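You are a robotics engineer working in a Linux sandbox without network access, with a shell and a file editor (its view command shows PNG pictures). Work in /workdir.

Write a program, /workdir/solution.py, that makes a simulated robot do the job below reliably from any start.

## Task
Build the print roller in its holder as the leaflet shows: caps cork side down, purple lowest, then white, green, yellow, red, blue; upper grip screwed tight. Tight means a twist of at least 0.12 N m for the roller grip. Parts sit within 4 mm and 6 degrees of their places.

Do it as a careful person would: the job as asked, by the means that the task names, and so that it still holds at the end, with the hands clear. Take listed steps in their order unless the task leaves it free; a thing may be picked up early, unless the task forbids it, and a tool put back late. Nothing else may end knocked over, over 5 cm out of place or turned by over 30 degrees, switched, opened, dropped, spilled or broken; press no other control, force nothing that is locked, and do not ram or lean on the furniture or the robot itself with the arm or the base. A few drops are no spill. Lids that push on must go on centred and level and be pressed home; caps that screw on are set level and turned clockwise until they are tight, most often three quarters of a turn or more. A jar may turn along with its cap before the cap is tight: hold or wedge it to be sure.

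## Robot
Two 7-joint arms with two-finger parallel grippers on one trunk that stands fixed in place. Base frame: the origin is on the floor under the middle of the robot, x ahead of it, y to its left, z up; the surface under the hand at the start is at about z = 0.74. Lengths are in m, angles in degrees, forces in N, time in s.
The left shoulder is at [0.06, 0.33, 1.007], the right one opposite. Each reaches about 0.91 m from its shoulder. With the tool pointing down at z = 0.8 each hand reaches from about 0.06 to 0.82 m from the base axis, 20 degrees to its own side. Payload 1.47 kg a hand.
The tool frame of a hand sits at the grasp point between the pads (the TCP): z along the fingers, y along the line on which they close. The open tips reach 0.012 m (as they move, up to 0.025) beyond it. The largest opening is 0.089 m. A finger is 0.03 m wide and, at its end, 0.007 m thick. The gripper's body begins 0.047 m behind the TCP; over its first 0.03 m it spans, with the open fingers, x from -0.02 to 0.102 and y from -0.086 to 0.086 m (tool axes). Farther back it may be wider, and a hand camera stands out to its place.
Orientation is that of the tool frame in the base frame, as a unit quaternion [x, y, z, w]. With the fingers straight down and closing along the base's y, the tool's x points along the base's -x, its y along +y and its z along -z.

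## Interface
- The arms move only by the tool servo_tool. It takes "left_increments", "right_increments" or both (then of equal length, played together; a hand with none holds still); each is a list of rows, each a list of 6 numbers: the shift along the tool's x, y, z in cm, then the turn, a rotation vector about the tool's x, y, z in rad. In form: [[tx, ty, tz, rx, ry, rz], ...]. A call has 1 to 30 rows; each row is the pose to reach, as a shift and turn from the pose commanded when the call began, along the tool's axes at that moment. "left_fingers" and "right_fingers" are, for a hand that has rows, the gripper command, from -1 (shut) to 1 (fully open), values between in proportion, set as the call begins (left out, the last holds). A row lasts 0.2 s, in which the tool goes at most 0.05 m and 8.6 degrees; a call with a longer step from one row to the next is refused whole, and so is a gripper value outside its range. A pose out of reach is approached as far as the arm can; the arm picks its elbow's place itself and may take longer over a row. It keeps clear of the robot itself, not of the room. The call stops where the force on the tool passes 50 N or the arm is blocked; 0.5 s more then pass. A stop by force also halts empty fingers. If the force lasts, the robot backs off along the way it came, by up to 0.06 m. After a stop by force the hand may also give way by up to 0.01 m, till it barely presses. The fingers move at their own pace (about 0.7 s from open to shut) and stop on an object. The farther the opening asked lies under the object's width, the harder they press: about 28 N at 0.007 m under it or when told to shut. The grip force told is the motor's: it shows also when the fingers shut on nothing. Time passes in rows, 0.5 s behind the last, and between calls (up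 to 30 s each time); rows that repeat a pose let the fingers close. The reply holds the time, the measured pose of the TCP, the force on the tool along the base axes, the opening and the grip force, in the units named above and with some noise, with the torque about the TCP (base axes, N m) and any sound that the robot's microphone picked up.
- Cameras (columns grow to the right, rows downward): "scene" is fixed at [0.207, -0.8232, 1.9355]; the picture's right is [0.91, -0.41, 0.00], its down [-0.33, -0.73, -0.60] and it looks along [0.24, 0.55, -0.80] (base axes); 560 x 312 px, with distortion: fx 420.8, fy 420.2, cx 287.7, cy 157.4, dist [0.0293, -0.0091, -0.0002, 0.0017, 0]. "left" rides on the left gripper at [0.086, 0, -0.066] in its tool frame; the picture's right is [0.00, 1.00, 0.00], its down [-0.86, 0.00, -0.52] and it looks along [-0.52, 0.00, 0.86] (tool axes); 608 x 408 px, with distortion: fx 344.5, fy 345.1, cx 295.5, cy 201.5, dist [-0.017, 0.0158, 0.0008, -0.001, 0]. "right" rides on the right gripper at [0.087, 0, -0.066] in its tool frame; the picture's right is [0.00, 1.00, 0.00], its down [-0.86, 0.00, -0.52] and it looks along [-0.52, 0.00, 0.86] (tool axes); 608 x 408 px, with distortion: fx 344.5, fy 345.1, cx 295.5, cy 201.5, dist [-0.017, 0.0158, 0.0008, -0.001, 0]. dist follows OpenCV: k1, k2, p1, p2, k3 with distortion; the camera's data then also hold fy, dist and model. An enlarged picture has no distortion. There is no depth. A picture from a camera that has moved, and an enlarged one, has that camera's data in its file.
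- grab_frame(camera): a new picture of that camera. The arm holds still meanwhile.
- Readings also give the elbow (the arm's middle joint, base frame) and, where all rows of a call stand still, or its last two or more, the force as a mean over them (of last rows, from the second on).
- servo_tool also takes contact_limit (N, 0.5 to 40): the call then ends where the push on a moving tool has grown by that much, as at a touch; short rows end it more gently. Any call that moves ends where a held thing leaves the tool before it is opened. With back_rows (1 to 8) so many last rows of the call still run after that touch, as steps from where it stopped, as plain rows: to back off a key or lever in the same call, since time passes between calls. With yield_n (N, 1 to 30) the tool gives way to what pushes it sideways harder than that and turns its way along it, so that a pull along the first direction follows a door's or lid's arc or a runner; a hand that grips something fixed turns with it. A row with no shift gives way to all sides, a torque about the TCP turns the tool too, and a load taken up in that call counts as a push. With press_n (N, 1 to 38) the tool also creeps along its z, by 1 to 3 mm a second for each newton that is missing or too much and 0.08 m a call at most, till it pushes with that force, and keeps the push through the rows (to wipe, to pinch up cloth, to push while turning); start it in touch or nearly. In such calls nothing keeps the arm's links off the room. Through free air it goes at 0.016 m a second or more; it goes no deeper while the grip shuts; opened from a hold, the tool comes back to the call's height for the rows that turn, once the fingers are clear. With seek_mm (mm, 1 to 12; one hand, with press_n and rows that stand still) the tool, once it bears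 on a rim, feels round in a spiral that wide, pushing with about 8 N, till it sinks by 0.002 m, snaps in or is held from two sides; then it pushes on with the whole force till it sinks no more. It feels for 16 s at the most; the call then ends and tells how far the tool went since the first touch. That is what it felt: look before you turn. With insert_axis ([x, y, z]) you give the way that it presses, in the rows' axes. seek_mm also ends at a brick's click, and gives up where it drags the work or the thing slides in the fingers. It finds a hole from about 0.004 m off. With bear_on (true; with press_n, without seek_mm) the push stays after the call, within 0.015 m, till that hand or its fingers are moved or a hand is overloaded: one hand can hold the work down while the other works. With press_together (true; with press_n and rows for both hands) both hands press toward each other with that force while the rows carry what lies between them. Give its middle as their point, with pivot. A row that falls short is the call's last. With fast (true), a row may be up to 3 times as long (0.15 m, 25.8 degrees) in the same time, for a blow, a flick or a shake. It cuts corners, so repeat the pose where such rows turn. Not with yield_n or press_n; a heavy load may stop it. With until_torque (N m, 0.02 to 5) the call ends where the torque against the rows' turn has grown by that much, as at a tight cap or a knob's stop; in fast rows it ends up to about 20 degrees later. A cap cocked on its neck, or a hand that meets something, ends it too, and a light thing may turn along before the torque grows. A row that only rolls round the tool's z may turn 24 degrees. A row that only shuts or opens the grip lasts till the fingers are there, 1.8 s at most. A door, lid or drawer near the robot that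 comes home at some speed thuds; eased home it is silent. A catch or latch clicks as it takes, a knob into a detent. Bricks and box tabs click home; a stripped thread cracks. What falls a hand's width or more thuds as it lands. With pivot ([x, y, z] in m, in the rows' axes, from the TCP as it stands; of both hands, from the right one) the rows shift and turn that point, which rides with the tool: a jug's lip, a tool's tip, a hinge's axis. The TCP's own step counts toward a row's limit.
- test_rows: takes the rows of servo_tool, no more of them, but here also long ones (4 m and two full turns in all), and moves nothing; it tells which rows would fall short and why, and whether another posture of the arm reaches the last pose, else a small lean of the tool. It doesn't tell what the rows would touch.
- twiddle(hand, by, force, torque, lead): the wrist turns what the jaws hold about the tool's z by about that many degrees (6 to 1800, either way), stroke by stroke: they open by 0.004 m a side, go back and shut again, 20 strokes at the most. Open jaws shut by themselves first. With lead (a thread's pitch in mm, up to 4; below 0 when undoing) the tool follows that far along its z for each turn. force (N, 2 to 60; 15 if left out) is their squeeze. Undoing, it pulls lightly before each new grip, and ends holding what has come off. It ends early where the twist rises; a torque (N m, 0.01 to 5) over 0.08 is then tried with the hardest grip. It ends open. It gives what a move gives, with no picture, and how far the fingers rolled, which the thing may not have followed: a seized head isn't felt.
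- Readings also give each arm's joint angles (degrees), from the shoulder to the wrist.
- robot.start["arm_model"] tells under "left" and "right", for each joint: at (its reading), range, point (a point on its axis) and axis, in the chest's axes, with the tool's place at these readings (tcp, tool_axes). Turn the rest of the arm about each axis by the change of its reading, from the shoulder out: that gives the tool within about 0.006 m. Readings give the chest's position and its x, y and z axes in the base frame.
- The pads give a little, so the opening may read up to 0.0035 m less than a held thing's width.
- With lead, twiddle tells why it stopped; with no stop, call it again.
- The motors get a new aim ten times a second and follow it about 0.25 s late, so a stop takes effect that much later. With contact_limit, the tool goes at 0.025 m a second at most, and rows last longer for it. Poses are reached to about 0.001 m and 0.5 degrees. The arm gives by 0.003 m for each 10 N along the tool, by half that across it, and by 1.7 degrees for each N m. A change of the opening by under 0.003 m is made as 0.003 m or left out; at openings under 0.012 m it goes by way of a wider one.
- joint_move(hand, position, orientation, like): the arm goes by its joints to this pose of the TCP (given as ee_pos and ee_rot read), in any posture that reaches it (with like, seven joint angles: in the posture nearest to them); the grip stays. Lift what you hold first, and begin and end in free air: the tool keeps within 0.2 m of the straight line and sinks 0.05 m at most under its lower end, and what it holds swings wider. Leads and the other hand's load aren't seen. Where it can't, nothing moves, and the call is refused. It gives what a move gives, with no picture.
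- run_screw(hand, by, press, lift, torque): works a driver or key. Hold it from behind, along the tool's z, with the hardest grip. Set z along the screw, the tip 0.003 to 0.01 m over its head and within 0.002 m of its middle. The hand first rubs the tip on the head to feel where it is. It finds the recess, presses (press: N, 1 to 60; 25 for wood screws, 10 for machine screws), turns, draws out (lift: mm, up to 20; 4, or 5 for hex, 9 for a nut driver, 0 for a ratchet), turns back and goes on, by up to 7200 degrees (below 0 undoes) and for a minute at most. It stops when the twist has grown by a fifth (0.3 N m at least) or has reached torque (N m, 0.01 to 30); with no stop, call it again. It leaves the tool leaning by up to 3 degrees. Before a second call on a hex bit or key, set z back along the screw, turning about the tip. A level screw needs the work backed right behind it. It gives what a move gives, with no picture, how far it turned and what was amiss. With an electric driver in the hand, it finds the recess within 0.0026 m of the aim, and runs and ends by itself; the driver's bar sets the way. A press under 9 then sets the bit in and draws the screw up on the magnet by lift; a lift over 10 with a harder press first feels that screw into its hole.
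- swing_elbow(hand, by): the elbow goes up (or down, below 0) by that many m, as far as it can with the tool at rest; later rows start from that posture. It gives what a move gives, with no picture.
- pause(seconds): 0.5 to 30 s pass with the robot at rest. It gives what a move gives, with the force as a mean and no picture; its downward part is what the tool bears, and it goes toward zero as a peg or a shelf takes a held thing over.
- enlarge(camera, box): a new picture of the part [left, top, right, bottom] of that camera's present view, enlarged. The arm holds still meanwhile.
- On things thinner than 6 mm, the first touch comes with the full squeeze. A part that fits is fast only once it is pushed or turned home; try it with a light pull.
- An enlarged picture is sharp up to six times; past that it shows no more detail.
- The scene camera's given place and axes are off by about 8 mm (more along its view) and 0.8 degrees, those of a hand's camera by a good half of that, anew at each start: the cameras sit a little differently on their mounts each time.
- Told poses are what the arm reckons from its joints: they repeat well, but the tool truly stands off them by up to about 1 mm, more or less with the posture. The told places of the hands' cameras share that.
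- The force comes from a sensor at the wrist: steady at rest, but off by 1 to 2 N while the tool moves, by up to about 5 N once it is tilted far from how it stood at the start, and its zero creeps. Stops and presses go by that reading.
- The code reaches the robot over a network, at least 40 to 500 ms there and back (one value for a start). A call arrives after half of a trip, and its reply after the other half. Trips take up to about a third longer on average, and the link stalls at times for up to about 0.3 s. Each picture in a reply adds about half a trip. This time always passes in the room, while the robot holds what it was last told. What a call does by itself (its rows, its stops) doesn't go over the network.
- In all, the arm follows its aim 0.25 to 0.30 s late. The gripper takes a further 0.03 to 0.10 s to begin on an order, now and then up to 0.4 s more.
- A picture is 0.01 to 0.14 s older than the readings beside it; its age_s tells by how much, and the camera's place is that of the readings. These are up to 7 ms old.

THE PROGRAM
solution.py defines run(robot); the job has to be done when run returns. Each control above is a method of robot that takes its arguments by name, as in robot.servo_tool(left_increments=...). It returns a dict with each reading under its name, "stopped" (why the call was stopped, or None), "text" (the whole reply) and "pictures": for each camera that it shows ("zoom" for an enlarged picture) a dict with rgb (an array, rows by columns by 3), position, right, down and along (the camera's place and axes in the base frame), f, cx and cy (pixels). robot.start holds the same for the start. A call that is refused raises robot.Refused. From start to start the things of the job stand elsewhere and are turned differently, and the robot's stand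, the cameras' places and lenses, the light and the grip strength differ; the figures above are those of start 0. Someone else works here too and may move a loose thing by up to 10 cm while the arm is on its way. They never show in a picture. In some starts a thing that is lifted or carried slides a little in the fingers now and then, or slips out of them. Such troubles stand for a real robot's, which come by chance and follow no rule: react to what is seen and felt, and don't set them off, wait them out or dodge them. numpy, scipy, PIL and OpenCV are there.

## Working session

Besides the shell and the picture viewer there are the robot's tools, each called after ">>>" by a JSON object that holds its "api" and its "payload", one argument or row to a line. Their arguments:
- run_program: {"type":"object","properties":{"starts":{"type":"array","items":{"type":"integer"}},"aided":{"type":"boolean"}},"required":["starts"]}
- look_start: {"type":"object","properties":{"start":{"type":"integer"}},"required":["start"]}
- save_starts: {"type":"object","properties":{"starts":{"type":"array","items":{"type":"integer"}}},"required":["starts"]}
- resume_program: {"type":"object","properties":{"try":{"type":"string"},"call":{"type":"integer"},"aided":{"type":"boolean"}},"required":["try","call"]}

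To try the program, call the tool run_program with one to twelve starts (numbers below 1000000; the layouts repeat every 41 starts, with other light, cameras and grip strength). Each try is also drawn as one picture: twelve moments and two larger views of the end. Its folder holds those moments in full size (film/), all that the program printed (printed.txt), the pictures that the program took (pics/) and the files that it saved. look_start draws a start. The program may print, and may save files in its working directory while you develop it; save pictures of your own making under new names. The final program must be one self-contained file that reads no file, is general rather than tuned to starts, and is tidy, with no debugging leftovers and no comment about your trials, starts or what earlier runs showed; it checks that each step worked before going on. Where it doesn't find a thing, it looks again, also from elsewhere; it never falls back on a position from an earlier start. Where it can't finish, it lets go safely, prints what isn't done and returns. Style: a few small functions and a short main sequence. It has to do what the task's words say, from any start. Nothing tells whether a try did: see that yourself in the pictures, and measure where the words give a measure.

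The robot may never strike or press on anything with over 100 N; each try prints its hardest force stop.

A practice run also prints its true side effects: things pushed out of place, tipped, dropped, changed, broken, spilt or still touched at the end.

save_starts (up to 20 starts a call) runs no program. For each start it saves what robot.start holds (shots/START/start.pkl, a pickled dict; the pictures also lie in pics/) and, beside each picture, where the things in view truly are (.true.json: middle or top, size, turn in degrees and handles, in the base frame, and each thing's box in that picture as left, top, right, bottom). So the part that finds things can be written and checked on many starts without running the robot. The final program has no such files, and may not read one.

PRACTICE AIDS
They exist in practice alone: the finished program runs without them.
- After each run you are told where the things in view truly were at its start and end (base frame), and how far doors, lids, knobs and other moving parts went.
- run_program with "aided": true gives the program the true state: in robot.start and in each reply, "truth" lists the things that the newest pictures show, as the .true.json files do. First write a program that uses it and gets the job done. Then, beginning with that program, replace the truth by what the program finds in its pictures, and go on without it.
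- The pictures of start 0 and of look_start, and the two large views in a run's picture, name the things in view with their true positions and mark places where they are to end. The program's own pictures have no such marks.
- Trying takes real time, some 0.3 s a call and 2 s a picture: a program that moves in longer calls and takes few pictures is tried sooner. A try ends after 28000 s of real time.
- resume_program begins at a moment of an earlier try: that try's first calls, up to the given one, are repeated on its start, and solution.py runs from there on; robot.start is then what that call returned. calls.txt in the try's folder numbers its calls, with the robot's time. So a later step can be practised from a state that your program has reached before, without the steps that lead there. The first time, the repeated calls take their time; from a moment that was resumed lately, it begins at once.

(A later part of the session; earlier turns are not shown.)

```bash
cd /workdir && cat src/g_hand.py
```

```text
# ---------------------------------------------------------------- taking things up

def pinch(spot, azimuth, lean, depth, width):
    """The tool's pose with the pads on both sides of the spot, and their lowest corner depth below it."""
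    slope, side = np.tan(max(abs(lean), 1) * DEG), 1 if lean >= 0 else -1
    back = min(15 * MM, depth / 2 * (1 / slope - slope))
    corner = shift(*spot) @ turn("z", azimuth) @ shift(-side * back, 0, -depth)
    return corner @ leaning(0, lean) @ shift(side * 15 * MM, 0, -tip_length(width))


def grasps(thing):
    """The ways to take a thing as it rests: a cost, and the tool's pose."""
    shape, axis = thing.shape, thing.pose[:3, 2]
    if shape.length < 0.02:
        heights, depth, azimuths, leans = [shape.length / 2], 1, range(0, 360, 15), (40, 47, 32, 54, 24, 15)
    elif abs(axis[2]) > 0.7:
        heights, depth = [shape.length - 12 * MM if axis[2] > 0 else 12 * MM], (46 if shape is GRIP else 20) * MM
        azimuths = heading(thing.pose[:3, 0]) + np.arange(0, 360, 60)
        leans = (0,) if shape is GRIP else (30, 20, 40, 50, 10)
    elif shape is AXLE:
        heights, depth, azimuths, leans = [55 * MM], 8 * MM, [heading(axis)], (-23, -20, -12, 0)
    else:
        heights, depth = [0.68 * shape.length], 1
        azimuths, leans = [heading(axis), heading(-axis)], (0, 15, -15, 30, -25, 45, 55)
    for (rank, (height, lean)), azimuth in itertools.product(enumerate(itertools.product(heights, leans)), azimuths):
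        spot = carried(thing.pose, height * UP)
        yield rank, pinch(spot, azimuth, lean, min(depth, spot[2] - TABLE - 1.8 * MM), thing.kind.width)


def facing(tool):
    """The heading of the side that the camera is on or, with the camera well below, of the fingers."""
    return heading(tool[:3, 0] + tool[:3, 2] * (1 if tool[2, 0] > 0 else 1.7))


def twist_cost(arm, tool):
    return abs(wrapped(facing(tool) - heading(tool[:3, 3] - arm.chain.shoulder))) / 25


def effort(arm, tool):
    across = max(0, -tool[1, 3] * np.sign(arm.chain.shoulder[1]) - 0.15)
    return twist_cost(arm, tool) + 15 * np.linalg.norm(tool[:3, 3] - arm.chain.shoulder) + 30 * across


def aside_from(tool, back, aside, up):
    """The tool's pose moved away from its camera's side, along its closing line, and up (mm)."""
    across = np.cross(tool[:3, 1], UP)
    return shift(*(back * across / np.linalg.norm(across) + aside * tool[:3, 1] + up * UP) * MM) @ tool


def spread_for(thing):
    """The opening with which the fingers pass over a thing."""
    return thing.kind.width + 16 * MM


def strain(joints):
    """How far a posture is from a plain one."""
    return (abs(joints / DEG) - [90, 90, 10, 150, 30, 100, 120]).clip(0).sum() / 10


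def plan_pick(bench, thing, can_place):
    """The best arm and grasp after which can_place(arm, in_hand) holds, with the posture to look from."""
    opening, options, number = spread_for(thing), [], itertools.count()
    on_rest = thing.shape is AXLE and thing.middle[2] > TABLE + 16 * MM
    ignore = [thing] + [other for other in bench.loose if other.shape is REST and on_rest]
    for rank, tool in grasps(thing):
        gap = bench.clearance(placed(tool, hand_balls(opening)), ignore)
        crowding = max(0, 9 * MM - gap) / MM
        failures = sum(distance(tool, other) < 0.03 for other in bench.failed)
        for arm in bench.arms if gap > 2 * MM else ():
            heapq.heappush(options, (rank + crowding + 5 * failures + effort(arm, tool), next(number), arm, tool, None))
    while options:
        cost, _, arm, tool, joints = heapq.heappop(options)
        if joints is None:
            joints = bench.posture(arm, [aside_from(tool, 20, 0, 55), shift(z=0.05) @ tool, tool], ignore, opening)
            if joints is not None:
                heapq.heappush(options, (cost + strain(joints), next(number), arm, tool, joints))
        elif can_place(arm, inverse(tool) @ thing.pose) and bench.route(arm, joints):
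            return arm, tool, joints
    return None


def pick(bench, thing, arm, tool, joints):
    """Looks at the thing from close by, closes on it and lifts it."""
    bench.failed.append(tool)
    bench.travel(arm, joints)
    arm.set_fingers(spread_for(thing))
    view = arm.look(thing.balls() + [0, 0, 0, 12 * MM], bench.built)
    yaws = range(-30, 30, 6) if thing.shape in (CAP, DISC, CORE) else (-3, 0, 3)
    before = thing.middle
    thing.pose, share = fit_resting(view, thing.shape, thing.pose, 10 * MM, yaws)
    if share < 0.35:
        raise Trouble(f"the {thing.kind.name} is not where it was")
    tool = min((pose for _, pose in grasps(thing)), key=lambda pose: distance(pose, shift(*thing.middle - before) @ tool))
    arm.slide(shift(z=30 * MM) @ tool)
    if arm.slide(tool, pace=4 * MM, contact_limit=4):
        arm.slide(shift(z=0.05) @ arm.pose)
        raise Trouble(f"the fingers touched something beside the {thing.kind.name}")
    arm.set_fingers(thing.kind.width - 9 * MM)
    bench.loose.remove(thing)
    arm.held, arm.in_hand = thing, inverse(arm.pose) @ thing.pose
    arm.in_hand[1, 3] -= carried(arm.in_hand, thing.shape.middle)[1]
    arm.slide(shift(z=0.05) @ arm.aim, pace=0.01)
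    check_hold(arm)
    bench.failed.pop()


def holds(arm):
    return arm.held is not None and abs(arm.opening - arm.held.kind.width) < 5 * MM


def check_hold(arm):
    if not holds(arm):
        raise Trouble(f"the {arm.held.kind.name} is not in the fingers")


def way_out(tool):
    """Where the open hand draws back to: along the fingers or, from high over the roller, up and aside."""
    return tool @ (shift(-0.05, 0, -0.03) if tool[2, 2] < -0.98 and tool[2, 3] > 0.97 else shift(z=-0.09))


def let_go(arm, opening):
    arm.set_fingers(opening)
    arm.held = None
    arm.slide(way_out(arm.aim), pace=0.015)


def see_held(arm, view):
    """Measures how the thing sits in the fingers; returns whether it shows there.

    The axle and the grip are seen end on, which tells little of their distance: that is kept as it was grasped."""
    shape, expected = arm.held.shape, view.tool @ arm.in_hand
    pads = view.tool @ shift(z=15 * MM)
    spread = {GRIP: [0.2, 1, 0.3, 1, 0.7, 2], AXLE: [2, 1, 0.5, 2, 2, 2]}.get(shape, [2, 1, 2, 1, 3, 2])
    starts = [best_overlap(view, shape, [pads @ turn("y", tilt) @ inverse(pads) @ expected], 7 * MM) for tilt in (0, -4, 4)]
    pose, share = max((fit_edges(view, shape, start, expected, pads, spread) for start in starts), key=lambda fit: fit[1])
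    if share > 0.4:
        arm.in_hand, arm.held.pose = inverse(view.tool) @ pose, pose
    return share > 0.4


# ---------------------------------------------------------------- putting them on

def seat_for(bench, kind):
    """What the part goes on, and how high on that its lower end comes to rest."""
    if kind.shape is AXLE:
        return bench.built[0], 8 * MM
    if kind.shape in (CORE, GRIP):
        return bench.built[1], (70 if kind.shape is CORE else 199) * MM
    return bench.built[2], 8 * MM + sum(part.shape.length for part in bench.built[3:])


def entries(bench, kind):
    """The part's poses just over the top of what is built, in each turn that fits."""
    base = seat_for(bench, kind)[0]
    top = max(carried(part.pose, part.shape.length * UP)[2] for part in bench.built)
    over = base.pose @ shift(z=top - base.pose[2, 3] + 3 * MM)
    return [over @ turn("z", yaw) for yaw in range(0, 360, 20 if kind.shape in (RING, GRIP) else 60)]


def builder(bench):
    """The arm that is nearer to the holder."""
    return min(bench.arms, key=lambda arm: np.linalg.norm(arm.chain.shoulder - bench.built[0].middle))


def plan_entry(bench, arm, kind, in_hand):
    """The posture from which to look at the part and its place, or None."""
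    base, height = seat_for(bench, kind)
    if kind.shape is GRIP and (in_hand[2, 2] > -0.98 or arm is not builder(bench)):
        return None
    for entry in sorted(entries(bench, kind), key=lambda entry: twist_cost(arm, entry @ inverse(in_hand))):
        tool = entry @ inverse(in_hand)
        low = shift(z=base.pose[2, 3] + height - entry[2, 3]) @ tool
        aside = (60 if kind.shape is AXLE else 40) * np.sign(-arm.chain.shoulder[1])
        poses = [aside_from(tool, 25, aside, 12), shift(z=8 * MM) @ tool, low]
        joints = bench.posture(arm, poses + [way_out(low)], bench.built, kind.width)
        if joints is not None:
            return joints
    return None


def see_base(bench, base, view):
    """Measures where the top of the holder, axle or core is; the last two have play in the socket."""
    socket = shift(*carried(bench.built[0].pose, 27 * MM * UP))
    upright = shift(*socket[:2, 3], base.pose[2, 3]) @ turn("z", heading(base.pose[:3, 0]))
    view.screens += [part for part in bench.built if part is not base and part.shape is not HOLDER]
    yaws = range(-30, 30, 5) if base.shape is CORE else (0,)
    top = TOPS[base.shape]
    start = best_overlap(view, top, [upright @ turn("z", yaw) for yaw in yaws], 5 * MM)
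    spread = [2, 2, 0.5, 0.1, 0.1, 0.3] if base.shape is HOLDER else [1, 1, 0.3, 0.7, 0.7, 10]
    expected = shift(*upright[:3, 3] - start[:3, 3]) @ start
    base.pose, share = fit_edges(view, top, start, expected, socket, spread)
    if share < 0.3:
        raise Trouble(f"the {base.kind.name} does not show in its place")


def line_up(bench, arm, back):
    """Brings the held part just over its place, measured in one picture, and so many mm back from there."""
    kind = arm.held.kind
    base = seat_for(bench, kind)[0]
    joints = plan_entry(bench, arm, kind, arm.in_hand)
    if joints is None:
        raise Trouble(f"the {kind.name} cannot be brought over its place")
    bench.travel(arm, joints)
    check_hold(arm)
    arm.held.pose = arm.pose @ arm.in_hand
    ends = np.vstack([arm.held.balls(high=min(0.07, kind.shape.length)), base.balls(low=base.shape.length - 0.02)])
    view = arm.look(ends + [0, 0, 0, 5 * MM])
    if not see_held(arm, view):
        raise Trouble(f"the {kind.name} does not show in the fingers")
    view.screens.append(arm.held)
    see_base(bench, base, view)
    entry = max(entries(bench, kind), key=lambda pose: pose[:3, 0] @ arm.held.pose[:3, 0])
    arm.settle(aside_from(entry @ inverse(arm.in_hand), back, 0, 0))


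def lower(bench, arm):
    """Lowers the held part on to its seat, or as far as the hand clears the rod; returns False if it sticks."""
    base, height = seat_for(bench, arm.held.kind)
    tool, down = arm.aim, -base.pose[:3, 2]
    level = carried(inverse(base.pose), (tool @ arm.in_hand)[:3, 3])[2]
    entered = level - base.shape.length + {CORE: 16, GRIP: 5.5}.get(arm.held.shape, 9) * MM
    depth = entered if arm.held.shape is GRIP else level - height - MM
    body = np.array([ball for ball in hand_balls(arm.opening) if ball[2] < -0.04])
    while bench.clearance(placed(shift(*down * depth) @ tool, body)) < 5 * MM:
        depth -= 2 * MM
    for degrees in (3, 4, 0):
        if not arm.slide(shift(*down * min(entered, depth)) @ tool, pace=1.5 * MM, contact_limit=4) and depth > entered:
            arm.slide(shift(*down * depth) @ tool, pace=5 * MM, contact_limit=6)
        if tool[2, 3] - arm.pose[2, 3] > max(depth - 5 * MM, 5.3 * MM) or not holds(arm):
            return True
        if degrees:
            arm.rock((arm.pose @ arm.in_hand)[:3, 3], degrees)
    arm.slide(shift(z=5 * MM) @ tool, pace=0.01)
    return False


def put_on(bench, arm):
    """Puts the held part in its place; the upper grip gets its first turns on the thread."""
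    for back in (0, 1.5, -1.5):
        line_up(bench, arm, back)
        if start_thread(bench, arm) if arm.held.shape is GRIP else lower(bench, arm):
            return let_go(arm, spread_for(arm.held))
    raise Trouble(f"the {arm.held.kind.name} does not go on")


def rise_of(bench, part):
    """Looks at a part from the side; returns how far it stands above its seat, or None if it is not there."""
    base, height = seat_for(bench, part.kind)
    *others, below = [other for other in bench.built if other is not part]
    ways = [turn("z", aside)[:3, :3] @ [-0.14, 0, 0.2] for aside in (0, -35, 35)]
    view = bench.look_at(part.balls(high=min(part.shape.length, 0.08)) + [0, 0, 0, 12 * MM], ways)
    view.screens += others[1:]
    uncovered = fit_edges(view, below.shape, below.pose, below.pose, below.pose, [1, 1, 1, 1, 1, 5])[1]
    view.screens.append(below)
    yaws = range(-30, 30, 6) if part.shape in (CORE, CAP, DISC, GRIP) else (0,)
    start = best_overlap(view, part.shape, [part.pose @ turn("z", yaw) for yaw in yaws], 4 * MM)
    expected = shift(*part.pose[:3, 3] - start[:3, 3]) @ start
    part.pose, share = fit_edges(view, part.shape, start, expected, expected, [1, 1, 2, 1, 1, 10])
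    return carried(inverse(base.pose), part.pose[:3, 3])[2] - height if share > max(0.45, uncovered - 0.1) else None


def seated(bench, kind):
    """Whether the next part sits in its place; if so, it counts as built."""
    base, height = seat_for(bench, kind)
    thread = 3 * MM if kind.shape is GRIP else 0
    part = Thing(kind, base.pose @ shift(z=height + thread))
    bench.loose.append(part)
    rise = rise_of(bench, part)
    if rise is None or abs(rise - thread) > 3 * MM + thread / 2:
        return False
    bench.built.append(bench.loose.pop())
    return True


# ---------------------------------------------------------------- the thread

PITCH = 1.25  # mm a turn
TWIST = 0.22  # N m; from 0.12 on the grip counts as tight


def screw(arm, degrees):
    """Turns the upper grip clockwise stroke by stroke, and the open hand back; returns whether the twist rose."""
    axis = arm.aim[:2, 3]
    reply = arm.note(arm.robot.twiddle(hand=arm.side, by=degrees, lead=PITCH, torque=TWIST))
    centred = shift(*axis, arm.pose[2, 3]) @ leaning(heading(arm.pose[:3, 0]), 0)
    back = -60 * round(arm.joints[6] / DEG / 60) * np.sign(arm.chain.axes[6] @ arm.chain.tool[:3, 2])
    arm.play([centred @ turn("z", angle) for angle in np.linspace(0, back, int(abs(back) / 7) + 2)])
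    return "twist" in (reply["stopped"] or "")


def start_thread(bench, arm):
    """Sets the upper grip on the rod and turns it on; returns whether a light pull then lifts the roller."""
    above, unloaded = arm.aim, arm.weigh()
    if not lower(bench, arm):
        return False
    arm.play([arm.aim @ turn("z", angle) for angle in range(20, 101, 20)], press_n=4, until_torque=TWIST)
    arm.slide(shift(z=7 * MM) @ arm.aim, pace=1.5 * MM)
    if arm.weigh() - unloaded < 0.75:
        arm.slide(shift(z=5 * MM) @ above, pace=0.01)
        return False
    arm.slide(shift(z=-7 * MM) @ arm.aim, pace=1.5 * MM, contact_limit=4)
    screw(arm, 360)
    return True


def tighten(bench):
    """Takes the upper grip from above, screws it home, and checks that it bears the twist there."""
    grip = bench.built[-1]
    for arm, tool in sorted(((arm, tool) for arm in bench.arms for _, tool in grasps(grip)), key=lambda way: effort(*way)):
        joints = bench.posture(arm, [way_out(tool), tool], bench.built)
        if joints is not None:
            break
    else:
        raise Trouble("the hands have no way to the upper grip")
    arm.set_fingers(0.07)
    bench.travel(arm, joints)
    if arm.slide(tool, pace=5 * MM, contact_limit=4):
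        raise Trouble("the fingers touched the upper grip too soon")
    any(screw(arm, 720) for _ in range(4))
    arm.set_fingers(grip.kind.width - 9 * MM)
    stopped = arm.play([arm.aim @ turn("z", angle) for angle in range(1, 21)], until_torque=TWIST)
    let_go(arm, 0.07)
    rise = rise_of(bench, grip)
    if "torque" not in (stopped or "") or rise is None or rise > 2.5 * MM:
        raise Trouble("the upper grip is not screwed tight")


# ---------------------------------------------------------------- setting things down

def plan_rest(bench, arm, thing, in_hand, stance):
    """A free spot for this arm to set the thing down in this stance: the posture over it and the thing's pose."""
    resting = shift(z=TABLE) @ stance.pose
    resting = min((resting @ turn("z", roll) for roll in range(0, 360, 15)), key=lambda pose: (pose @ inverse(in_hand))[2, 2])
    lowest = (placed(resting @ inverse(in_hand), hand_balls(spread_for(thing))) @ [0, 0, 1, -1]).min()
    if stance.on or lowest < TABLE - 3 * MM:
        return None
    side = np.sign(arm.chain.shoulder[1])
    shoulder = builder(bench).chain.shoulder * [1, 1, 0]
    spots = np.mgrid[0.4:0.71:0.06, -0.42:0.43:0.06, 0:1].reshape(3, -1).T
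    spots = spots[np.linalg.norm(spots - shoulder, axis=1) < 0.61]
    others = [other for other in bench.loose + bench.built if other is not thing]
    for spot in sorted(spots, key=lambda spot: np.linalg.norm(spot - [0.6, 0.27 * side, 0])):
        yaw = heading(spot - arm.chain.shoulder) - facing(resting @ inverse(in_hand))
        pose = shift(*spot) @ turn("z", yaw) @ resting
        if min(other.distance(Thing(thing.kind, pose).balls()[:, :3]).min() for other in others) > 0.06:
            tool = pose @ inverse(in_hand)
            joints = bench.posture(arm, [shift(z=0.05) @ tool, tool, tool @ shift(z=-0.09)], [thing], spread_for(thing))
            if joints is not None:
                return joints, pose
    return None


def set_down(bench, arm, stance):
    """Sets the held thing on a free spot of the table."""
    thing = arm.held
    place = plan_rest(bench, arm, thing, arm.in_hand, stance)
    if place is None:
        raise Trouble(f"there is no room to set the {thing.kind.name} down")
    bench.travel(arm, place[0])
    check_hold(arm)
    see_held(arm, arm.look(Thing(thing.kind, arm.pose @ arm.in_hand).balls() + [0, 0, 0, 8 * MM]))
    tool = place[1] @ inverse(arm.in_hand)
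    if not arm.slide(shift(z=8 * MM) @ tool, pace=4 * MM, contact_limit=4):
        arm.slide(shift(z=-3 * MM) @ tool, pace=1.5 * MM, contact_limit=2.5)
    let_go(arm, spread_for(thing))
    thing.pose = place[1]
    bench.loose.append(thing)


def find_hole(bench, grip):
    """Looks at one end of the upper grip, and turns its model so that the hole is where it truly is."""
    axis = grip.pose[:3, 2]
    ways = [0.17 * UP + 0.16 * carried(turn("z", end + aside), axis) for aside in (0, -25, 25, -45, 45) for end in (0, 180)]
    view = bench.look_at(grip.balls() + [0, 0, 0, 12 * MM], [0.22 * UP] if abs(axis[2]) > 0.7 else ways)
    swap = shift(z=GRIP.length) @ turn("x", 180)
    toward = grip.pose if axis @ (view.pose[:3, 3] - grip.middle) < 0 else grip.pose @ swap
    toward, share = fit_resting(view, GRIP, toward, 8 * MM, (-4, 0, 4))
    if share < 0.45:
        raise Trouble("the upper grip is not where it was")
    hole = fit_edges(view, GRIP_HOLE, toward, toward, toward, [0.3, 0.3, 0.5, 0.1, 0.1, 0.1])[1] > 0.5
    grip.pose = toward if hole else toward @ swap
```

>>> {"api": "run_program", "payload": {
  "starts": [21,17,16,26,27,28]
}}

```text
start 21: the program ran to its end; ended at 189 s after 101 calls; force stops 0; side effects: none; picture: runs/030_start21/film.png
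truly, at the start (base frame, m): roller axle middle [0.674, 0.228, 0.763], turned -175.0 degrees; roller core middle [0.729, 0.08, 0.804], turned 14.0 degrees; violet print cap middle [0.549, -0.341, 0.746], turned 130.0 degrees; cork ring middle [0.673, -0.015, 0.744], turned 110.0 degrees; white print cap middle [0.567, 0.312, 0.746], turned 129.0 degrees; cork ring middle [0.878, 0.425, 0.744], turned -27.0 degrees; green print cap middle [0.739, -0.131, 0.746], turned -160.0 degrees; cork ring middle [0.571, -0.255, 0.744], turned -137.0 degrees; yellow print cap middle [0.498, 0.148, 0.746], turned -169.0 degrees; cork ring middle [0.643, 0.13, 0.744], turned 149.0 degrees; red print cap middle [0.373, 0.309, 0.746], turned -3.0 degrees; cork ring middle [0.692, -0.317, 0.744], turned -131.0 degrees; blue print cap middle [0.509, -0.051, 0.746], turned 101.0 degrees; end disc middle [0.675, 0.355, 0.744], turned -173.0 degrees; roller grip middle [0.639, -0.119, 0.751], turned 113.0 degrees; axle rest middle [0.654, 0.226, 0.749], turned -85.0 degrees
truly, at the end (base frame, m): roller axle middle [0.589, 0.056, 0.853], turned -30.0 degrees; roller core middle [0.589, 0.056, 0.882], turned 29.0 degrees; violet print cap middle [0.549, -0.341, 0.746], turned 130.0 degrees; cork ring middle [0.673, -0.015, 0.744], turned 110.0 degrees; white print cap middle [0.567, 0.312, 0.746], turned 129.0 degrees; cork ring middle [0.878, 0.425, 0.744], turned -27.0 degrees; green print cap middle [0.739, -0.131, 0.746], turned -160.0 degrees; cork ring middle [0.571, -0.255, 0.744], turned -137.0 degrees; yellow print cap middle [0.498, 0.148, 0.746], turned -169.0 degrees; cork ring middle [0.643, 0.13, 0.744], turned 149.0 degrees; red print cap middle [0.373, 0.309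, 0.746], turned -3.0 degrees; cork ring middle [0.692, -0.317, 0.744], turned -131.0 degrees; blue print cap middle [0.509, -0.051, 0.746], turned 101.0 degrees; end disc middle [0.675, 0.355, 0.744], turned -173.0 degrees; roller grip middle [0.639, -0.119, 0.751], turned 113.0 degrees
[101] The roller is built and its upper grip is tight.

start 17: the program ran to its end; ended at 183 s after 97 calls; force stops 0; side effects: none; picture: runs/030_start17/film.png
truly, at the start (base frame, m): roller axle middle [0.577, 0.214, 0.763], turned 153.0 degrees; roller core middle [0.721, -0.008, 0.804], turned 97.0 degrees; violet print cap middle [0.565, -0.145, 0.746], turned -43.0 degrees; cork ring middle [0.479, -0.024, 0.744], turned -99.0 degrees; white print cap middle [0.428, 0.367, 0.746], turned 118.0 degrees; cork ring middle [0.715, 0.455, 0.744], turned -15.0 degrees; green print cap middle [0.732, 0.081, 0.746], turned 36.0 degrees; cork ring middle [0.653, -0.115, 0.744], turned -133.0 degrees; yellow print cap middle [0.657, 0.09, 0.746], turned -60.0 degrees; cork ring middle [0.756, 0.229, 0.744], turned -43.0 degrees; red print cap middle [0.881, 0.369, 0.746], turned 11.0 degrees; cork ring middle [0.593, -0.291, 0.744], turned -9.0 degrees; blue print cap middle [0.679, -0.208, 0.746], turned -85.0 degrees; end disc middle [0.512, 0.036, 0.744], turned 2.0 degrees; roller grip middle [0.612, -0.372, 0.751], turned -74.0 degrees; axle rest middle [0.559, 0.223, 0.749], turned -117.0 degrees
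truly, at the end (base frame, m): roller axle middle [0.589, 0.055, 0.853], turned -30.0 degrees; roller core middle [0.588, 0.055, 0.882], turned 150.0 degrees; violet print cap middle [0.565, -0.145, 0.746], turned -43.0 degrees; cork ring middle [0.479, -0.024, 0.744], turned -99.0 degrees; white print cap middle [0.428, 0.367, 0.746], turned 118.0 degrees; cork ring middle [0.715, 0.455, 0.744], turned -15.0 degrees; green print cap middle [0.732, 0.081, 0.746], turned 36.0 degrees; cork ring middle [0.653, -0.115, 0.744], turned -133.0 degrees; yellow print cap middle [0.657, 0.09, 0.746], turned -60.0 degrees; cork ring middle [0.756, 0.229, 0.744], turned -43.0 degrees; red print cap middle [0.881, 0.369, 0.746], turned 11.0 degrees; cork ring middle [0.593, -0.291, 0.744], turned -9.0 degrees; blue print cap middle [0.679, -0.208, 0.746], turned -85.0 degrees; end disc middle [0.512, 0.036, 0.744], turned 2.0 degrees; roller grip middle [0.612, -0.372, 0.751], turned -74.0 degrees
[97] The roller is built and its upper grip is tight.

start 16: the program ran to its end; ended at 223 s after 102 calls; force stops 0; side effects: none; picture: runs/030_start16/film.png
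truly, at the start (base frame, m): roller axle middle [0.644, 0.208, 0.763], turned -167.0 degrees; roller core middle [0.461, 0.083, 0.804], turned 37.0 degrees; violet print cap middle [0.542, -0.304, 0.746], turned -48.0 degrees; cork ring middle [0.538, -0.085, 0.744], turned 50.0 degrees; white print cap middle [0.774, 0.319, 0.746], turned -161.0 degrees; cork ring middle [0.552, 0.295, 0.744], turned 81.0 degrees; green print cap middle [0.663, 0.059, 0.746], turned -46.0 degrees; cork ring middle [0.718, -0.175, 0.744], turned -63.0 degrees; yellow print cap middle [0.464, 0.212, 0.746], turned 162.0 degrees; cork ring middle [0.643, -0.052, 0.744], turned -153.0 degrees; red print cap middle [0.602, 0.467, 0.746], turned 151.0 degrees; cork ring middle [0.56, -0.228, 0.744], turned -141.0 degrees; blue print cap middle [0.696, -0.262, 0.746], turned 66.0 degrees; end disc middle [0.693, 0.315, 0.744], turned 130.0 degrees; roller grip middle [0.736, 0.094, 0.751], turned 71.0 degrees; axle rest middle [0.625, 0.204, 0.749], turned -77.0 degrees
truly, at the end (base frame, m): roller axle middle [0.589, 0.055, 0.853], turned -90.0 degrees; roller core middle [0.589, 0.055, 0.882], turned 90.0 degrees; violet print cap middle [0.542, -0.304, 0.746], turned -48.0 degrees; cork ring middle [0.538, -0.085, 0.744], turned 50.0 degrees; white print cap middle [0.774, 0.319, 0.746], turned -161.0 degrees; cork ring middle [0.552, 0.295, 0.744], turned 81.0 degrees; green print cap middle [0.663, 0.059, 0.746], turned -46.0 degrees; cork ring middle [0.718, -0.175, 0.744], turned -63.0 degrees; yellow print cap middle [0.464, 0.212, 0.746], turned 162.0 degrees; cork ring middle [0.643, -0.052, 0.744], turned -153.0 degrees; red print cap middle [0.602, 0.467, 0.746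], turned 151.0 degrees; cork ring middle [0.56, -0.228, 0.744], turned -141.0 degrees; blue print cap middle [0.696, -0.262, 0.746], turned 66.0 degrees; end disc middle [0.693, 0.315, 0.744], turned 130.0 degrees; roller grip middle [0.736, 0.094, 0.751], turned 71.0 degrees
[102] The roller is built and its upper grip is tight.

start 26: the program ran to its end; ended at 206 s after 101 calls; force stops 0; side effects: none; picture: runs/030_start26/film.png
truly, at the start (base frame, m): roller axle middle [0.627, 0.235, 0.763], turned -162.0 degrees; roller core middle [0.642, -0.386, 0.804], turned 28.0 degrees; violet print cap middle [0.706, -0.215, 0.746], turned -175.0 degrees; cork ring middle [0.551, -0.066, 0.744], turned 163.0 degrees; white print cap middle [0.389, 0.269, 0.746], turned 72.0 degrees; cork ring middle [0.749, 0.404, 0.744], turned -45.0 degrees; green print cap middle [0.55, -0.14, 0.746], turned 158.0 degrees; cork ring middle [0.622, -0.153, 0.744], turned -157.0 degrees; yellow print cap middle [0.68, 0.047, 0.746], turned 45.0 degrees; cork ring middle [0.749, 0.02, 0.744], turned 133.0 degrees; red print cap middle [0.832, 0.43, 0.746], turned 87.0 degrees; cork ring middle [0.492, 0.101, 0.744], turned 118.0 degrees; blue print cap middle [0.595, -0.309, 0.746], turned 38.0 degrees; end disc middle [0.738, 0.147, 0.744], turned 127.0 degrees; roller grip middle [0.658, -0.046, 0.751], turned 20.0 degrees; axle rest middle [0.608, 0.229, 0.749], turned -72.0 degrees
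truly, at the end (base frame, m): roller axle middle [0.589, 0.055, 0.853], turned -30.0 degrees; roller core middle [0.589, 0.055, 0.882], turned 90.0 degrees; violet print cap middle [0.706, -0.215, 0.746], turned -175.0 degrees; cork ring middle [0.551, -0.066, 0.744], turned 163.0 degrees; white print cap middle [0.389, 0.269, 0.746], turned 72.0 degrees; cork ring middle [0.749, 0.404, 0.744], turned -45.0 degrees; green print cap middle [0.55, -0.14, 0.746], turned 158.0 degrees; cork ring middle [0.622, -0.153, 0.744], turned -157.0 degrees; yellow print cap middle [0.68, 0.047, 0.746], turned 45.0 degrees; cork ring middle [0.749, 0.02, 0.744], turned 133.0 degrees; red print cap middle [0.832, 0.43, 0.746], turned 87.0 degrees; cork ring middle [0.492, 0.101, 0.744], turned 118.0 degrees; blue print cap middle [0.595, -0.309, 0.746], turned 38.0 degrees; end disc middle [0.738, 0.147, 0.744], turned 127.0 degrees; roller grip middle [0.658, -0.046, 0.751], turned 20.0 degrees
[101] The roller is built and its upper grip is tight.

start 27: the program ran to its end; ended at 175 s after 97 calls; force stops 0; side effects: none; picture: runs/030_start27/film.png
truly, at the start (base frame, m): roller axle middle [0.513, 0.153, 0.763], turned 163.0 degrees; roller core middle [0.698, -0.067, 0.804], turned -113.0 degrees; violet print cap middle [0.607, -0.409, 0.746], turned 95.0 degrees; cork ring middle [0.709, 0.103, 0.744], turned -142.0 degrees; white print cap middle [0.672, 0.222, 0.746], turned -112.0 degrees; cork ring middle [0.565, 0.335, 0.744], turned 123.0 degrees; green print cap middle [0.526, -0.157, 0.746], turned 0.0 degrees; cork ring middle [0.609, -0.34, 0.744], turned 26.0 degrees; yellow print cap middle [0.836, 0.351, 0.746],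 turned 115.0 degrees; cork ring middle [0.703, 0.338, 0.744], turned 12.0 degrees; red print cap middle [0.503, 0.027, 0.746], turned -14.0 degrees; cork ring middle [0.553, -0.289, 0.744], turned -157.0 degrees; blue print cap middle [0.636, -0.218, 0.746], turned -55.0 degrees; end disc middle [0.387, 0.277, 0.744], turned -130.0 degrees; roller grip middle [0.501, -0.083, 0.751], turned 168.0 degrees; axle rest middle [0.494, 0.159, 0.749], turned -107.0 degrees
truly, at the end (base frame, m): roller axle middle [0.589, 0.005, 0.853], turned -29.0 degrees; roller core middle [0.588, 0.005, 0.882], turned -90.0 degrees; violet print cap middle [0.607, -0.409, 0.746], turned 95.0 degrees; cork ring middle [0.709, 0.103, 0.744], turned -142.0 degrees; white print cap middle [0.672, 0.222, 0.746], turned -112.0 degrees; cork ring middle [0.565, 0.335, 0.744], turned 123.0 degrees; green print cap middle [0.526, -0.157, 0.746], turned 0.0 degrees; cork ring middle [0.609, -0.34, 0.744], turned 26.0 degrees; yellow print cap middle [0.836, 0.351, 0.746], turned 115.0 degrees; cork ring middle [0.703, 0.338, 0.744], turned 12.0 degrees; red print cap middle [0.503, 0.027, 0.746], turned -14.0 degrees; cork ring middle [0.553, -0.289, 0.744], turned -157.0 degrees; blue print cap middle [0.636, -0.218, 0.746], turned -55.0 degrees; end disc middle [0.387, 0.277, 0.744], turned -130.0 degrees; roller grip middle [0.501, -0.083, 0.751], turned 168.0 degrees
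[97] The roller is built and its upper grip is tight.

start 28: the program ran to its end; ended at 207 s after 101 calls; force stops 0; side effects: none; picture: runs/030_start28/film.png
truly, at the start (base frame, m): roller axle middle [0.694, 0.287, 0.763], turned 164.0 degrees; roller core middle [0.668, -0.181, 0.804], turned 14.0 degrees; violet print cap middle [0.642, -0.032, 0.746], turned -59.0 degrees; cork ring middle [0.694, -0.124, 0.744], turned 0.0 degrees; white print cap middle [0.469, 0.399, 0.746], turned 151.0 degrees; cork ring middle [0.774, 0.497, 0.744], turned -60.0 degrees; green print cap middle [0.742, -0.188, 0.746], turned -65.0 degrees; cork ring middle [0.554, -0.227, 0.744], turned -154.0 degrees; yellow print cap middle [0.405, 0.218, 0.746], turned -175.0 degrees; cork ring middle [0.83, 0.383, 0.744], turned 46.0 degrees; red print cap middle [0.799, 0.105, 0.746], turned 69.0 degrees; cork ring middle [0.772, -0.096, 0.744], turned -109.0 degrees; blue print cap middle [0.749, -0.335, 0.746], turned -116.0 degrees; end disc middle [0.72, 0.068, 0.744], turned 9.0 degrees; roller grip middle [0.657, -0.283, 0.751], turned -120.0 degrees; axle rest middle [0.675, 0.293, 0.749], turned -106.0 degrees
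truly, at the end (base frame, m): roller axle middle [0.639, 0.105, 0.853], turned -30.0 degrees; roller core middle [0.639, 0.105, 0.882], turned 90.0 degrees; violet print cap middle [0.642, -0.032, 0.746], turned -59.0 degrees; cork ring middle [0.694, -0.124, 0.744], turned 0.0 degrees; white print cap middle [0.469, 0.399, 0.746], turned 151.0 degrees; cork ring middle [0.774, 0.497, 0.744], turned -60.0 degrees; green print cap middle [0.742, -0.188, 0.746], turned -65.0 degrees; cork ring middle [0.554, -0.227, 0.744], turned -154.0 degrees; yellow print cap middle [0.405, 0.218, 0.746], turned -175.0 degrees; red print cap middle [0.799, 0.105, 0.746], turned 69.0 degrees; cork ring middle [0.772, -0.096, 0.744], turned -109.0 degrees; blue print cap middle [0.749, -0.335, 0.746], turned -116.0 degrees; end disc middle [0.72, 0.068, 0.744], turned 9.0 degrees; roller grip middle [0.657, -0.283, 0.751], turned -120.0 degrees
[101] The roller is built and its upper grip is tight.
```

```bash
cd /workdir; for s in 21 17 16 26 27 28; do echo "--- $s"; sed -n '/== axle/,$p' runs/030_start$s/trace.txt | cut -c1-210; done
```

```text
--- 21
== axle at call 51
plan_pick [51-51] t=83 cpu=0.0 ('axle', ('left', 'az 4 lean -23', array([ 7.7, 44.3,  1.8, 72.6,  4. , 85.6, 12.4])))
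   fit pick #55 share 0.99 [-0.4  0.4 -0.1  0.  -0.   0.1]
pick [51-59] t=116 cpu=0.2 (array([673.8, 227.6, 763. ]), 'opening 25.2')
   fit see_held #63 share 0.90 [-0.7 -0.1 -0.4 -0.5 -0.2  0.3]
   fit see_held #63 share 0.90 [-0.7 -0.1 -0.4 -0.5 -0.2  0.3]
   fit see_held #63 share 0.91 [-0.7 -0.1 -0.4 -0.5 -0.3  0.3]
   fit see_base #63 share 0.97 [-2.1  1.2 -0.9 -0.1 -0.   0.2]
line_up [59-65] t=125 cpu=0.3 (0, 'az -29 lean 67', array([ 17. ,  37.3,   9.7, 139.5,  -2.3, -63. ,  -6.1]), array([-0. , -0. , -0. ,  0.1, -0.1,  0.1]), 'z 846.1')
lower [65-67] t=130 cpu=0.0 (True, array([-1.3,  0.8,  3.3]), 'z 809.4', 'lag 0.0')
   fit rise_of #71 share 0.79 [ 1.  -0.   0.3  0.1 -0.3 -0.2]
   fit rise_of #71 share 0.95 [ 0.5 -0.4  1.5 -0.   0.1 -0.3]
rise_of [69-71] t=136 cpu=0.1 ('axle', np.float64(1.5))
== core at call 71
plan_pick [71-71] t=136 cpu=0.1 ('core', ('left', 'az -19 lean 30', array([ 17.7,  26.5,   3.1, 101.3,  -4.6,  22.2,   4.6])))
   fit pick #76 share 0.93 [-0.  -0.2  0.2 -0.1 -0.   3.1]
pick [71-80] t=150 cpu=0.3 (array([728.4,  80.1, 804.7]), 'opening 16.0')
   fit see_held #83 share 0.92 [-0.1 -0.  -0.1  0.  -0.  -0.3]
   fit see_held #83 share 0.49 [ 3.7 -0.1  3.2 -0.2 -2.8  0. ]
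   fit see_held #83 share 0.55 [-4.9  0.3 -3.2 -0.2  3.2  0.5]
   fit see_base #83 share 0.74 [ 0.8  0.   0.   0.5  0.1 -0. ]
line_up [80-87] t=159 cpu=0.3 (0, 'az -0 lean 30', array([ 27.5,   2. ,   5.6, 104.9, -21.4,  49.5,  42.9]), array([ 0.3, -0.2, -0.5, -0.1,  0. ,  0.1]), 'z 1085.8')
  ! 88 servo_tool stopped in row 12 (left hand): the force on the tool changed by as much as was asked; the  []
Arm.rock [88-89] t=166 cpu=0.0 
lower [87-91] t=174 cpu=0.0 (True, array([-0.2, -0.4, -0.7]), 'z 944.6', 'lag -0.6')
   fit rise_of #95 share 0.21 [-0.2 -0.2 -0.2  0.  -0.5  2.2]
   fit rise_of #95 share 0.81 [-0.   0.1 -0.5 -0.6 -0.4  5.4]
rise_of [93-95] t=179 cpu=0.2 ('core', np.float64(-0.5))
The roller is built and its upper grip is tight.
--- 17
== axle at call 51
plan_pick [51-51] t=82 cpu=0.0 ('axle', ('left', 'az -28 lean -23', array([ 11.1,  25. ,   2.4, 103.9,  -6.8,  73.5, -11. ])))
   fit pick #55 share 0.96 [ 0.8 -0.4  0.4  0.1  0.3  0.2]
pick [51-59] t=113 cpu=0.1 (array([575.8, 215.5, 762.9]), 'opening 25.3')
   fit see_held #63 share 0.87 [-0.8 -0.8 -0.7 -0.3  0.   0.1]
   fit see_held #63 share 0.87 [-0.8 -0.8 -0.7 -0.3  0.   0.1]
   fit see_held #63 share 0.71 [-0.2 -0.6  0.1 -0.4  3.9 -0.2]
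   fit see_base #63 share 0.97 [-2.8  1.9 -0.9 -0.   0.  -0.3]
line_up [59-65] t=122 cpu=0.3 (0, 'az -30 lean 67', array([ 16.7,  37.4,   9.8, 139.7,  -2.8, -63.5,  -6. ]), array([ 0.1, -0.3,  0.1,  0.2,  0. , -0. ]), 'z 846.8')
lower [65-67] t=126 cpu=0.0 (True, array([ 1.8, -0.7,  3.1]), 'z 808.8', 'lag 1.4')
   fit rise_of #71 share 0.79 [ 1.1 -1.   0.3 -0.  -0.1 -0.1]
   fit rise_of #71 share 0.82 [ 0.4 -0.6  1.8  0.3  0.2  0.3]
rise_of [69-71] t=131 cpu=0.1 ('axle', np.float64(1.8))
== core at call 71
plan_pick [71-71] t=131 cpu=0.0 ('core', ('right', 'az 5 lean 30', array([ 29.5,  31.3,  -0.8,  92.2, -22.3,  30.5,  40.2])))
   fit pick #75 share 0.93 [-0.5 -0.2  0.3 -0.1 -0.   1.8]
pick [71-79] t=147 cpu=0.3 (array([721. ,  -8.1, 804.8]), 'opening 16.1')
   fit see_held #81 share 0.94 [ 0.6  0.  -0.6 -0.  -0.1  0. ]
   fit see_held #81 share 0.57 [ 4.2 -0.4  3.   0.2 -2.8 -0.8]
   fit see_held #81 share 0.60 [-4.6  0.2 -3.7 -0.1  3.2  0.4]
   fit see_base #81 share 0.56 [ 0.5 -0.2  0.   0.4  0.8 -0. ]
line_up [79-83] t=152 cpu=0.2 (0, 'az 60 lean 30', array([ 21.4,  13. ,  11.3,  92. ,  16. ,  49.6, -35.9]), array([ 0.1, -0.3, -0.5,  0.3,  0.1,  0. ]), 'z 1085.9')
  ! 84 servo_tool stopped in row 12 (right hand): the force on the tool changed by as much as was asked; the []
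Arm.rock [84-85] t=159 cpu=0.0 
lower [83-87] t=166 cpu=0.0 (True, array([ 2. , -0.1,  0.1]), 'z 945.5', 'lag 0.0')
   fit rise_of #91 share 0.14 [ 0.3 -0.5  0.2 -0.1 -0.4 -1.5]
   fit rise_of #91 share 0.97 [ 0.6 -0.8  0.1 -0.5 -0.9  6. ]
rise_of [89-91] t=172 cpu=0.2 ('core', np.float64(0.1))
The roller is built and its upper grip is tight.
--- 16
== axle at call 51
plan_pick [51-51] t=98 cpu=0.1 ('axle', ('left', 'az 13 lean -23', array([ 9. , 37.9,  2.5, 83.5,  7.7, 79.9, 21.2])))
   fit pick #55 share 0.96 [ 0.  -0.2  0.1 -0.1  0.2 -0.2]
pick [51-59] t=133 cpu=0.1 (array([644. , 207. , 762.6]), 'opening 25.2')
   fit see_held #63 share 0.93 [ 0.3  0.7 -0.5 -0.5  0.2  0. ]
   fit see_held #63 share 0.93 [ 0.3  0.7 -0.5 -0.5  0.3  0. ]
   fit see_held #63 share 0.93 [ 0.2  0.7 -0.5 -0.5  0.2  0. ]
   fit see_base #63 share 0.93 [-1.1 -0.3 -0.1 -0.1  0.  -0. ]
line_up [59-65] t=144 cpu=0.4 (0, 'az -89 lean 67', array([  -5.9,   35.1,   14.3,  108.3,   74.9,   61.4, -137.8]), array([ 0.1, -0.2,  0. ,  0.1, -0.2, -0.1]), 'z 846.3')
  ! 66 servo_tool stopped in row 6 (left hand): the force on the tool changed by as much as was asked; the c []
Arm.rock [66-67] t=151 cpu=0.0 
  ! 69 servo_tool stopped in row 6 (left hand): the force on the tool changed by as much as was asked; the c []
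lower [65-69] t=155 cpu=0.0 (True, array([-0.6,  0.8,  0. ]), 'z 809.5', 'lag -0.0')
   fit rise_of #75 share 0.76 [ 0.  -0.2 -0.3  0.  -0.2  0.1]
   fit rise_of #75 share 0.88 [ 0.1  0.1  0.5 -0.1 -0.2 -0.2]
rise_of [71-75] t=164 cpu=0.3 ('axle', np.float64(0.5))
== core at call 75
plan_pick [75-75] t=164 cpu=0.0 ('core', ('left', 'az -50 lean 30', array([ 29.5, -15.3,   0.6, 151.4,  33.3,  18.2, -49.1])))
   fit pick #78 share 0.98 [ 0.   0.2 -0.1 -0.1 -0.   2.4]
pick [75-82] t=178 cpu=0.2 (array([460.9,  82.2, 804.5]), 'opening 16.0')
   fit see_held #84 share 0.90 [-0.4  0.7 -0.6  0.4 -0.1 -0.1]
   fit see_held #84 share 0.52 [ 3.4  0.1  3.2 -0.1 -3.   0.2]
   fit see_held #84 share 0.57 [-5.2  0.2 -3.4  0.2  3.  -0.2]
   fit see_base #84 share 0.57 [ 0.6  0.2  0.   0.  -0.1 -0. ]
line_up [82-88] t=188 cpu=0.2 (0, 'az -0 lean 30', array([ 20.8,   1.8,  12. , 105.4, -21. ,  48.6,  43.3]), array([ 0.4,  0.3, -0.4, -0. ,  0. , -0.1]), 'z 1085.1')
  ! 89 servo_tool stopped in row 12 (left hand): the force on the tool changed by as much as was asked; the  []
Arm.rock [89-90] t=196 cpu=0.0 
lower [88-92] t=204 cpu=0.0 (True, array([ 0. ,  0.1, -0.3]), 'z 943.8', 'lag -0.8')
   fit rise_of #96 share 0.19 [-0.5 -0.4  0.  -0.1 -0.1  1.6]
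   fit rise_of #96 share 0.83 [-0.  -0.8 -1.7 -0.  -0.   5.7]
rise_of [94-96] t=211 cpu=0.2 ('core', np.float64(-1.7))
The roller is built and its upper grip is tight.
--- 26
== axle at call 51
plan_pick [51-51] t=93 cpu=0.0 ('axle', ('left', 'az 18 lean -23', array([ 6.6, 33. ,  2.2, 91.6,  9.1, 76.3, 22.7])))
   fit pick #55 share 0.89 [-0.6  2.9  0.1 -0.   0.1  2.8]
pick [51-59] t=127 cpu=0.2 (array([627. , 233.8, 762.6]), 'opening 25.3')
   fit see_held #63 share 0.97 [-0.1  0.9 -0.7 -0.5  0.   0. ]
   fit see_held #63 share 0.97 [-0.1  0.9 -0.7 -0.5  0.   0. ]
   fit see_held #63 share 0.97 [-0.2  0.9 -0.6 -0.5  0.   0. ]
   fit see_base #63 share 0.95 [ 0.1 -2.7 -0.1 -0.   0.  -0.2]
line_up [59-71] t=144 cpu=0.3 (0, 'az -30 lean 67', array([ 17.4,  37.4,   9.1, 139.2,  -2.7, -63.1,  -5.6]), array([ 0.2,  0.3, -0.3, -0.1,  0. , -0.2]), 'z 847.4')
lower [71-73] t=149 cpu=0.0 (True, array([-0.3,  0.2,  3.3]), 'z 809.5', 'lag 1.7')
   fit rise_of #77 share 0.78 [ 0.9  0.2 -0.5  0.1 -0.2 -0.1]
   fit rise_of #77 share 0.99 [ 0.3 -0.   0.8  0.   0.1  0.1]
rise_of [75-77] t=154 cpu=0.1 ('axle', np.float64(0.8))
== core at call 77
plan_pick [77-77] t=154 cpu=0.0 ('core', ('right', 'az 0 lean 30', array([ -5.2,   4.4,  -0.3, 132.4,  12.5,  13.6, -17.2])))
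   fit pick #81 share 0.95 [ -0.2  -0.    0.3  -0.1   0.  -13.3]
pick [77-85] t=171 cpu=0.2 (array([ 642.2, -384.6,  804.8]), 'opening 16.1')
   fit see_held #87 share 0.94 [ 0.4 -0.5 -0.8 -0.4 -0.   0.3]
   fit see_held #87 share 0.59 [ 3.9 -0.6  3.   0.1 -2.8 -0.7]
   fit see_held #87 share 0.67 [-4.6  0.1 -3.   0.1  2.9  0.1]
   fit see_base #87 share 0.48 [ 0.6  1.9  0.  -0.2 -0.3 -0. ]
line_up [85-89] t=177 cpu=0.2 (0, 'az 60 lean 30', array([ 23.6,  12.7,   9.4,  92.4,  15.4,  49.1, -35.6]), array([-0. ,  0.2,  0.1,  0.1,  0.2, -0. ]), 'z 1085.4')
lower [89-91] t=187 cpu=0.0 (True, array([-0.2, -0.5,  0.1]), 'z 945.8', 'lag 0.3')
   fit rise_of #95 share 0.28 [-0.2 -0.1  0.   0.  -0.1  0.2]
   fit rise_of #95 share 0.90 [ 0.4 -0.4 -0.3  0.1  0.   0.4]
rise_of [93-95] t=194 cpu=0.2 ('core', np.float64(-0.3))
The roller is built and its upper grip is tight.
--- 27
== axle at call 53
plan_pick [53-53] t=83 cpu=0.0 ('axle', ('left', 'az -17 lean -23', array([ 17. ,  18.3,   4.6, 114.1,   0.5,  70.6,   4.7])))
   fit pick #57 share 0.95 [ 0.3 -0.   0.1 -0.   0.1  0.1]
pick [53-61] t=113 cpu=0.1 (array([513.2, 154.3, 763. ]), 'opening 25.3')
   fit see_held #65 share 0.92 [-0.3 -0.5 -0.5  0.3 -0.1 -0.2]
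   fit see_held #65 share 0.92 [-0.3 -0.5 -0.6  0.2 -0.1 -0.1]
   fit see_held #65 share 0.91 [-0.3 -0.5 -0.5  0.2 -0.1 -0.1]
   fit see_base #65 share 0.96 [-0.6  1.4 -0.5 -0.  -0.  -0.3]
line_up [61-67] t=122 cpu=0.3 (0, 'az -30 lean 67', array([ 25.1,  39. ,   8.7, 134.2,   4.1, -60.4,  -6.4]), array([ 0.3,  0.2,  0.2,  0.1, -0.1, -0.1]), 'z 847.1')
lower [67-69] t=126 cpu=0.0 (True, array([-0.5,  0.1,  2.8]), 'z 809.3', 'lag 1.7')
   fit rise_of #73 share 0.79 [ 0.9 -0.4  0.1  0.  -0.2 -0.1]
   fit rise_of #73 share 0.98 [ 0.3 -0.5  1.3  0.2  0.1  0.4]
rise_of [71-73] t=132 cpu=0.1 ('axle', np.float64(1.3))
== core at call 73
plan_pick [73-73] t=132 cpu=0.0 ('core', ('right', 'az 35 lean 30', array([ 13.5,  22.5,   8.1, 107.2,  11.3,  21.8, -24.1])))
   fit pick #77 share 0.94 [-0.2 -0.1  0.2 -0.2 -0.   1.8]
pick [73-81] t=146 cpu=0.2 (array([698. , -67.7, 804.7]), 'opening 16.0')
   fit see_held #83 share 0.90 [ 0.9  0.4 -0.9  0.4 -0.1 -0.1]
   fit see_held #83 share 0.58 [-0.4  0.8 -1.5 -0.8 -4.7 -0.9]
   fit see_held #83 share 0.60 [-4.4  0.1 -3.2  0.2  3.  -0.1]
   fit see_base #83 share 0.50 [-0.6 -1.4  0.   0.1  0.4  0. ]
line_up [81-85] t=150 cpu=0.2 (0, 'az 60 lean 30', array([ 17.3,   8. ,  10.3,  98.1,  19.6,  50.1, -42.6]), array([-0.4, -0. ,  0.5,  0.2,  0.2, -0.2]), 'z 1084.7')
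lower [85-87] t=159 cpu=0.0 (True, array([ 0.2, -0.2,  0.6]), 'z 944.8', 'lag -0.5')
   fit rise_of #91 share 0.23 [ 0.  -0.2 -0.1 -0.2 -0.1  2. ]
   fit rise_of #91 share 0.94 [ 0.4  0.2 -0.1 -0.3 -0.5  6.4]
rise_of [89-91] t=165 cpu=0.2 ('core', np.float64(-0.1))
The roller is built and its upper grip is tight.
--- 28
== axle at call 49
plan_pick [49-49] t=89 cpu=0.0 ('axle', ('left', 'az -16 lean -23', array([  4.2,  47.5,   0.2,  66.9,  -4.8,  88.1, -10.8])))
   fit pick #53 share 0.88 [ 0.5 -0.1  0.3  0.   0.3  0.3]
pick [49-57] t=123 cpu=0.2 (array([694. , 288.8, 763.3]), 'opening 25.2')
   fit see_held #61 share 0.89 [-0.2 -1.8 -0.4  0.1  0.2  0.4]
   fit see_held #61 share 0.89 [-0.2 -1.8 -0.4  0.1  0.2  0.4]
   fit see_held #61 share 0.90 [-0.2 -1.8 -0.4  0.1  0.1  0.4]
   fit see_base #61 share 0.93 [-0.3  1.  -0.7  0.   0.  -0.3]
line_up [57-71] t=145 cpu=0.3 (0, 'az -30 lean 67', array([  4. ,  39.5,  10.9, 133.8, -16. , -58.3,  -4.9]), array([ 0. ,  0. ,  0. , -0.1,  0.1,  0.1]), 'z 846.6')
lower [71-73] t=150 cpu=0.0 (True, array([ 1. , -0.7,  4. ]), 'z 809.1', 'lag 2.1')
   fit rise_of #77 share 0.76 [ 0.7 -1.3 -0.2  0.  -0.2 -0.1]
   fit rise_of #77 share 0.83 [ 0.2 -1.   1.   0.2  0.2  0.5]
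rise_of [75-77] t=155 cpu=0.1 ('axle', np.float64(1.0))
== core at call 77
plan_pick [77-77] t=155 cpu=0.0 ('core', ('right', 'az -10 lean 30', array([ 17.4,  12.9,  -0.6, 118.5, -32.2,  24.7,  53.4])))
   fit pick #81 share 0.94 [-0.3 -0.   0.2 -0.1  0.2 -5.8]
pick [77-85] t=172 cpu=0.2 (array([ 667.6, -179.8,  804.7]), 'opening 16.0')
   fit see_held #87 share 0.91 [ 1.1 -1.2 -0.6 -0.3 -0.1 -0. ]
   fit see_held #87 share 0.54 [-0.3 -1.5 -0.8  0.2 -4.5  0.7]
   fit see_held #87 share 0.64 [-4.5 -0.5 -3.   0.4  3.2 -0.5]
   fit see_base #87 share 0.55 [ 0.1 -0.8  0.   0.1  0.  -0. ]
line_up [85-89] t=178 cpu=0.2 (0, 'az 60 lean 30', array([ 26.1,  28.3,   9.6,  70.8,  11.1,  54.4, -30.8]), array([ 0.1, -0.2, -0.4, -0.1,  0.2,  0.1]), 'z 1085.3')
lower [89-91] t=188 cpu=0.0 (True, array([0. , 0.3, 1.3]), 'z 945.5', 'lag 0.6')
   fit rise_of #95 share 0.25 [ 0.1 -0.8 -0.  -0.2  0.2  0.9]
   fit rise_of #95 share 0.89 [ 0.9 -0.4  0.1 -0.2 -0.1  6. ]
rise_of [93-95] t=195 cpu=0.2 ('core', np.float64(0.1))
The roller is built and its upper grip is tight.
```

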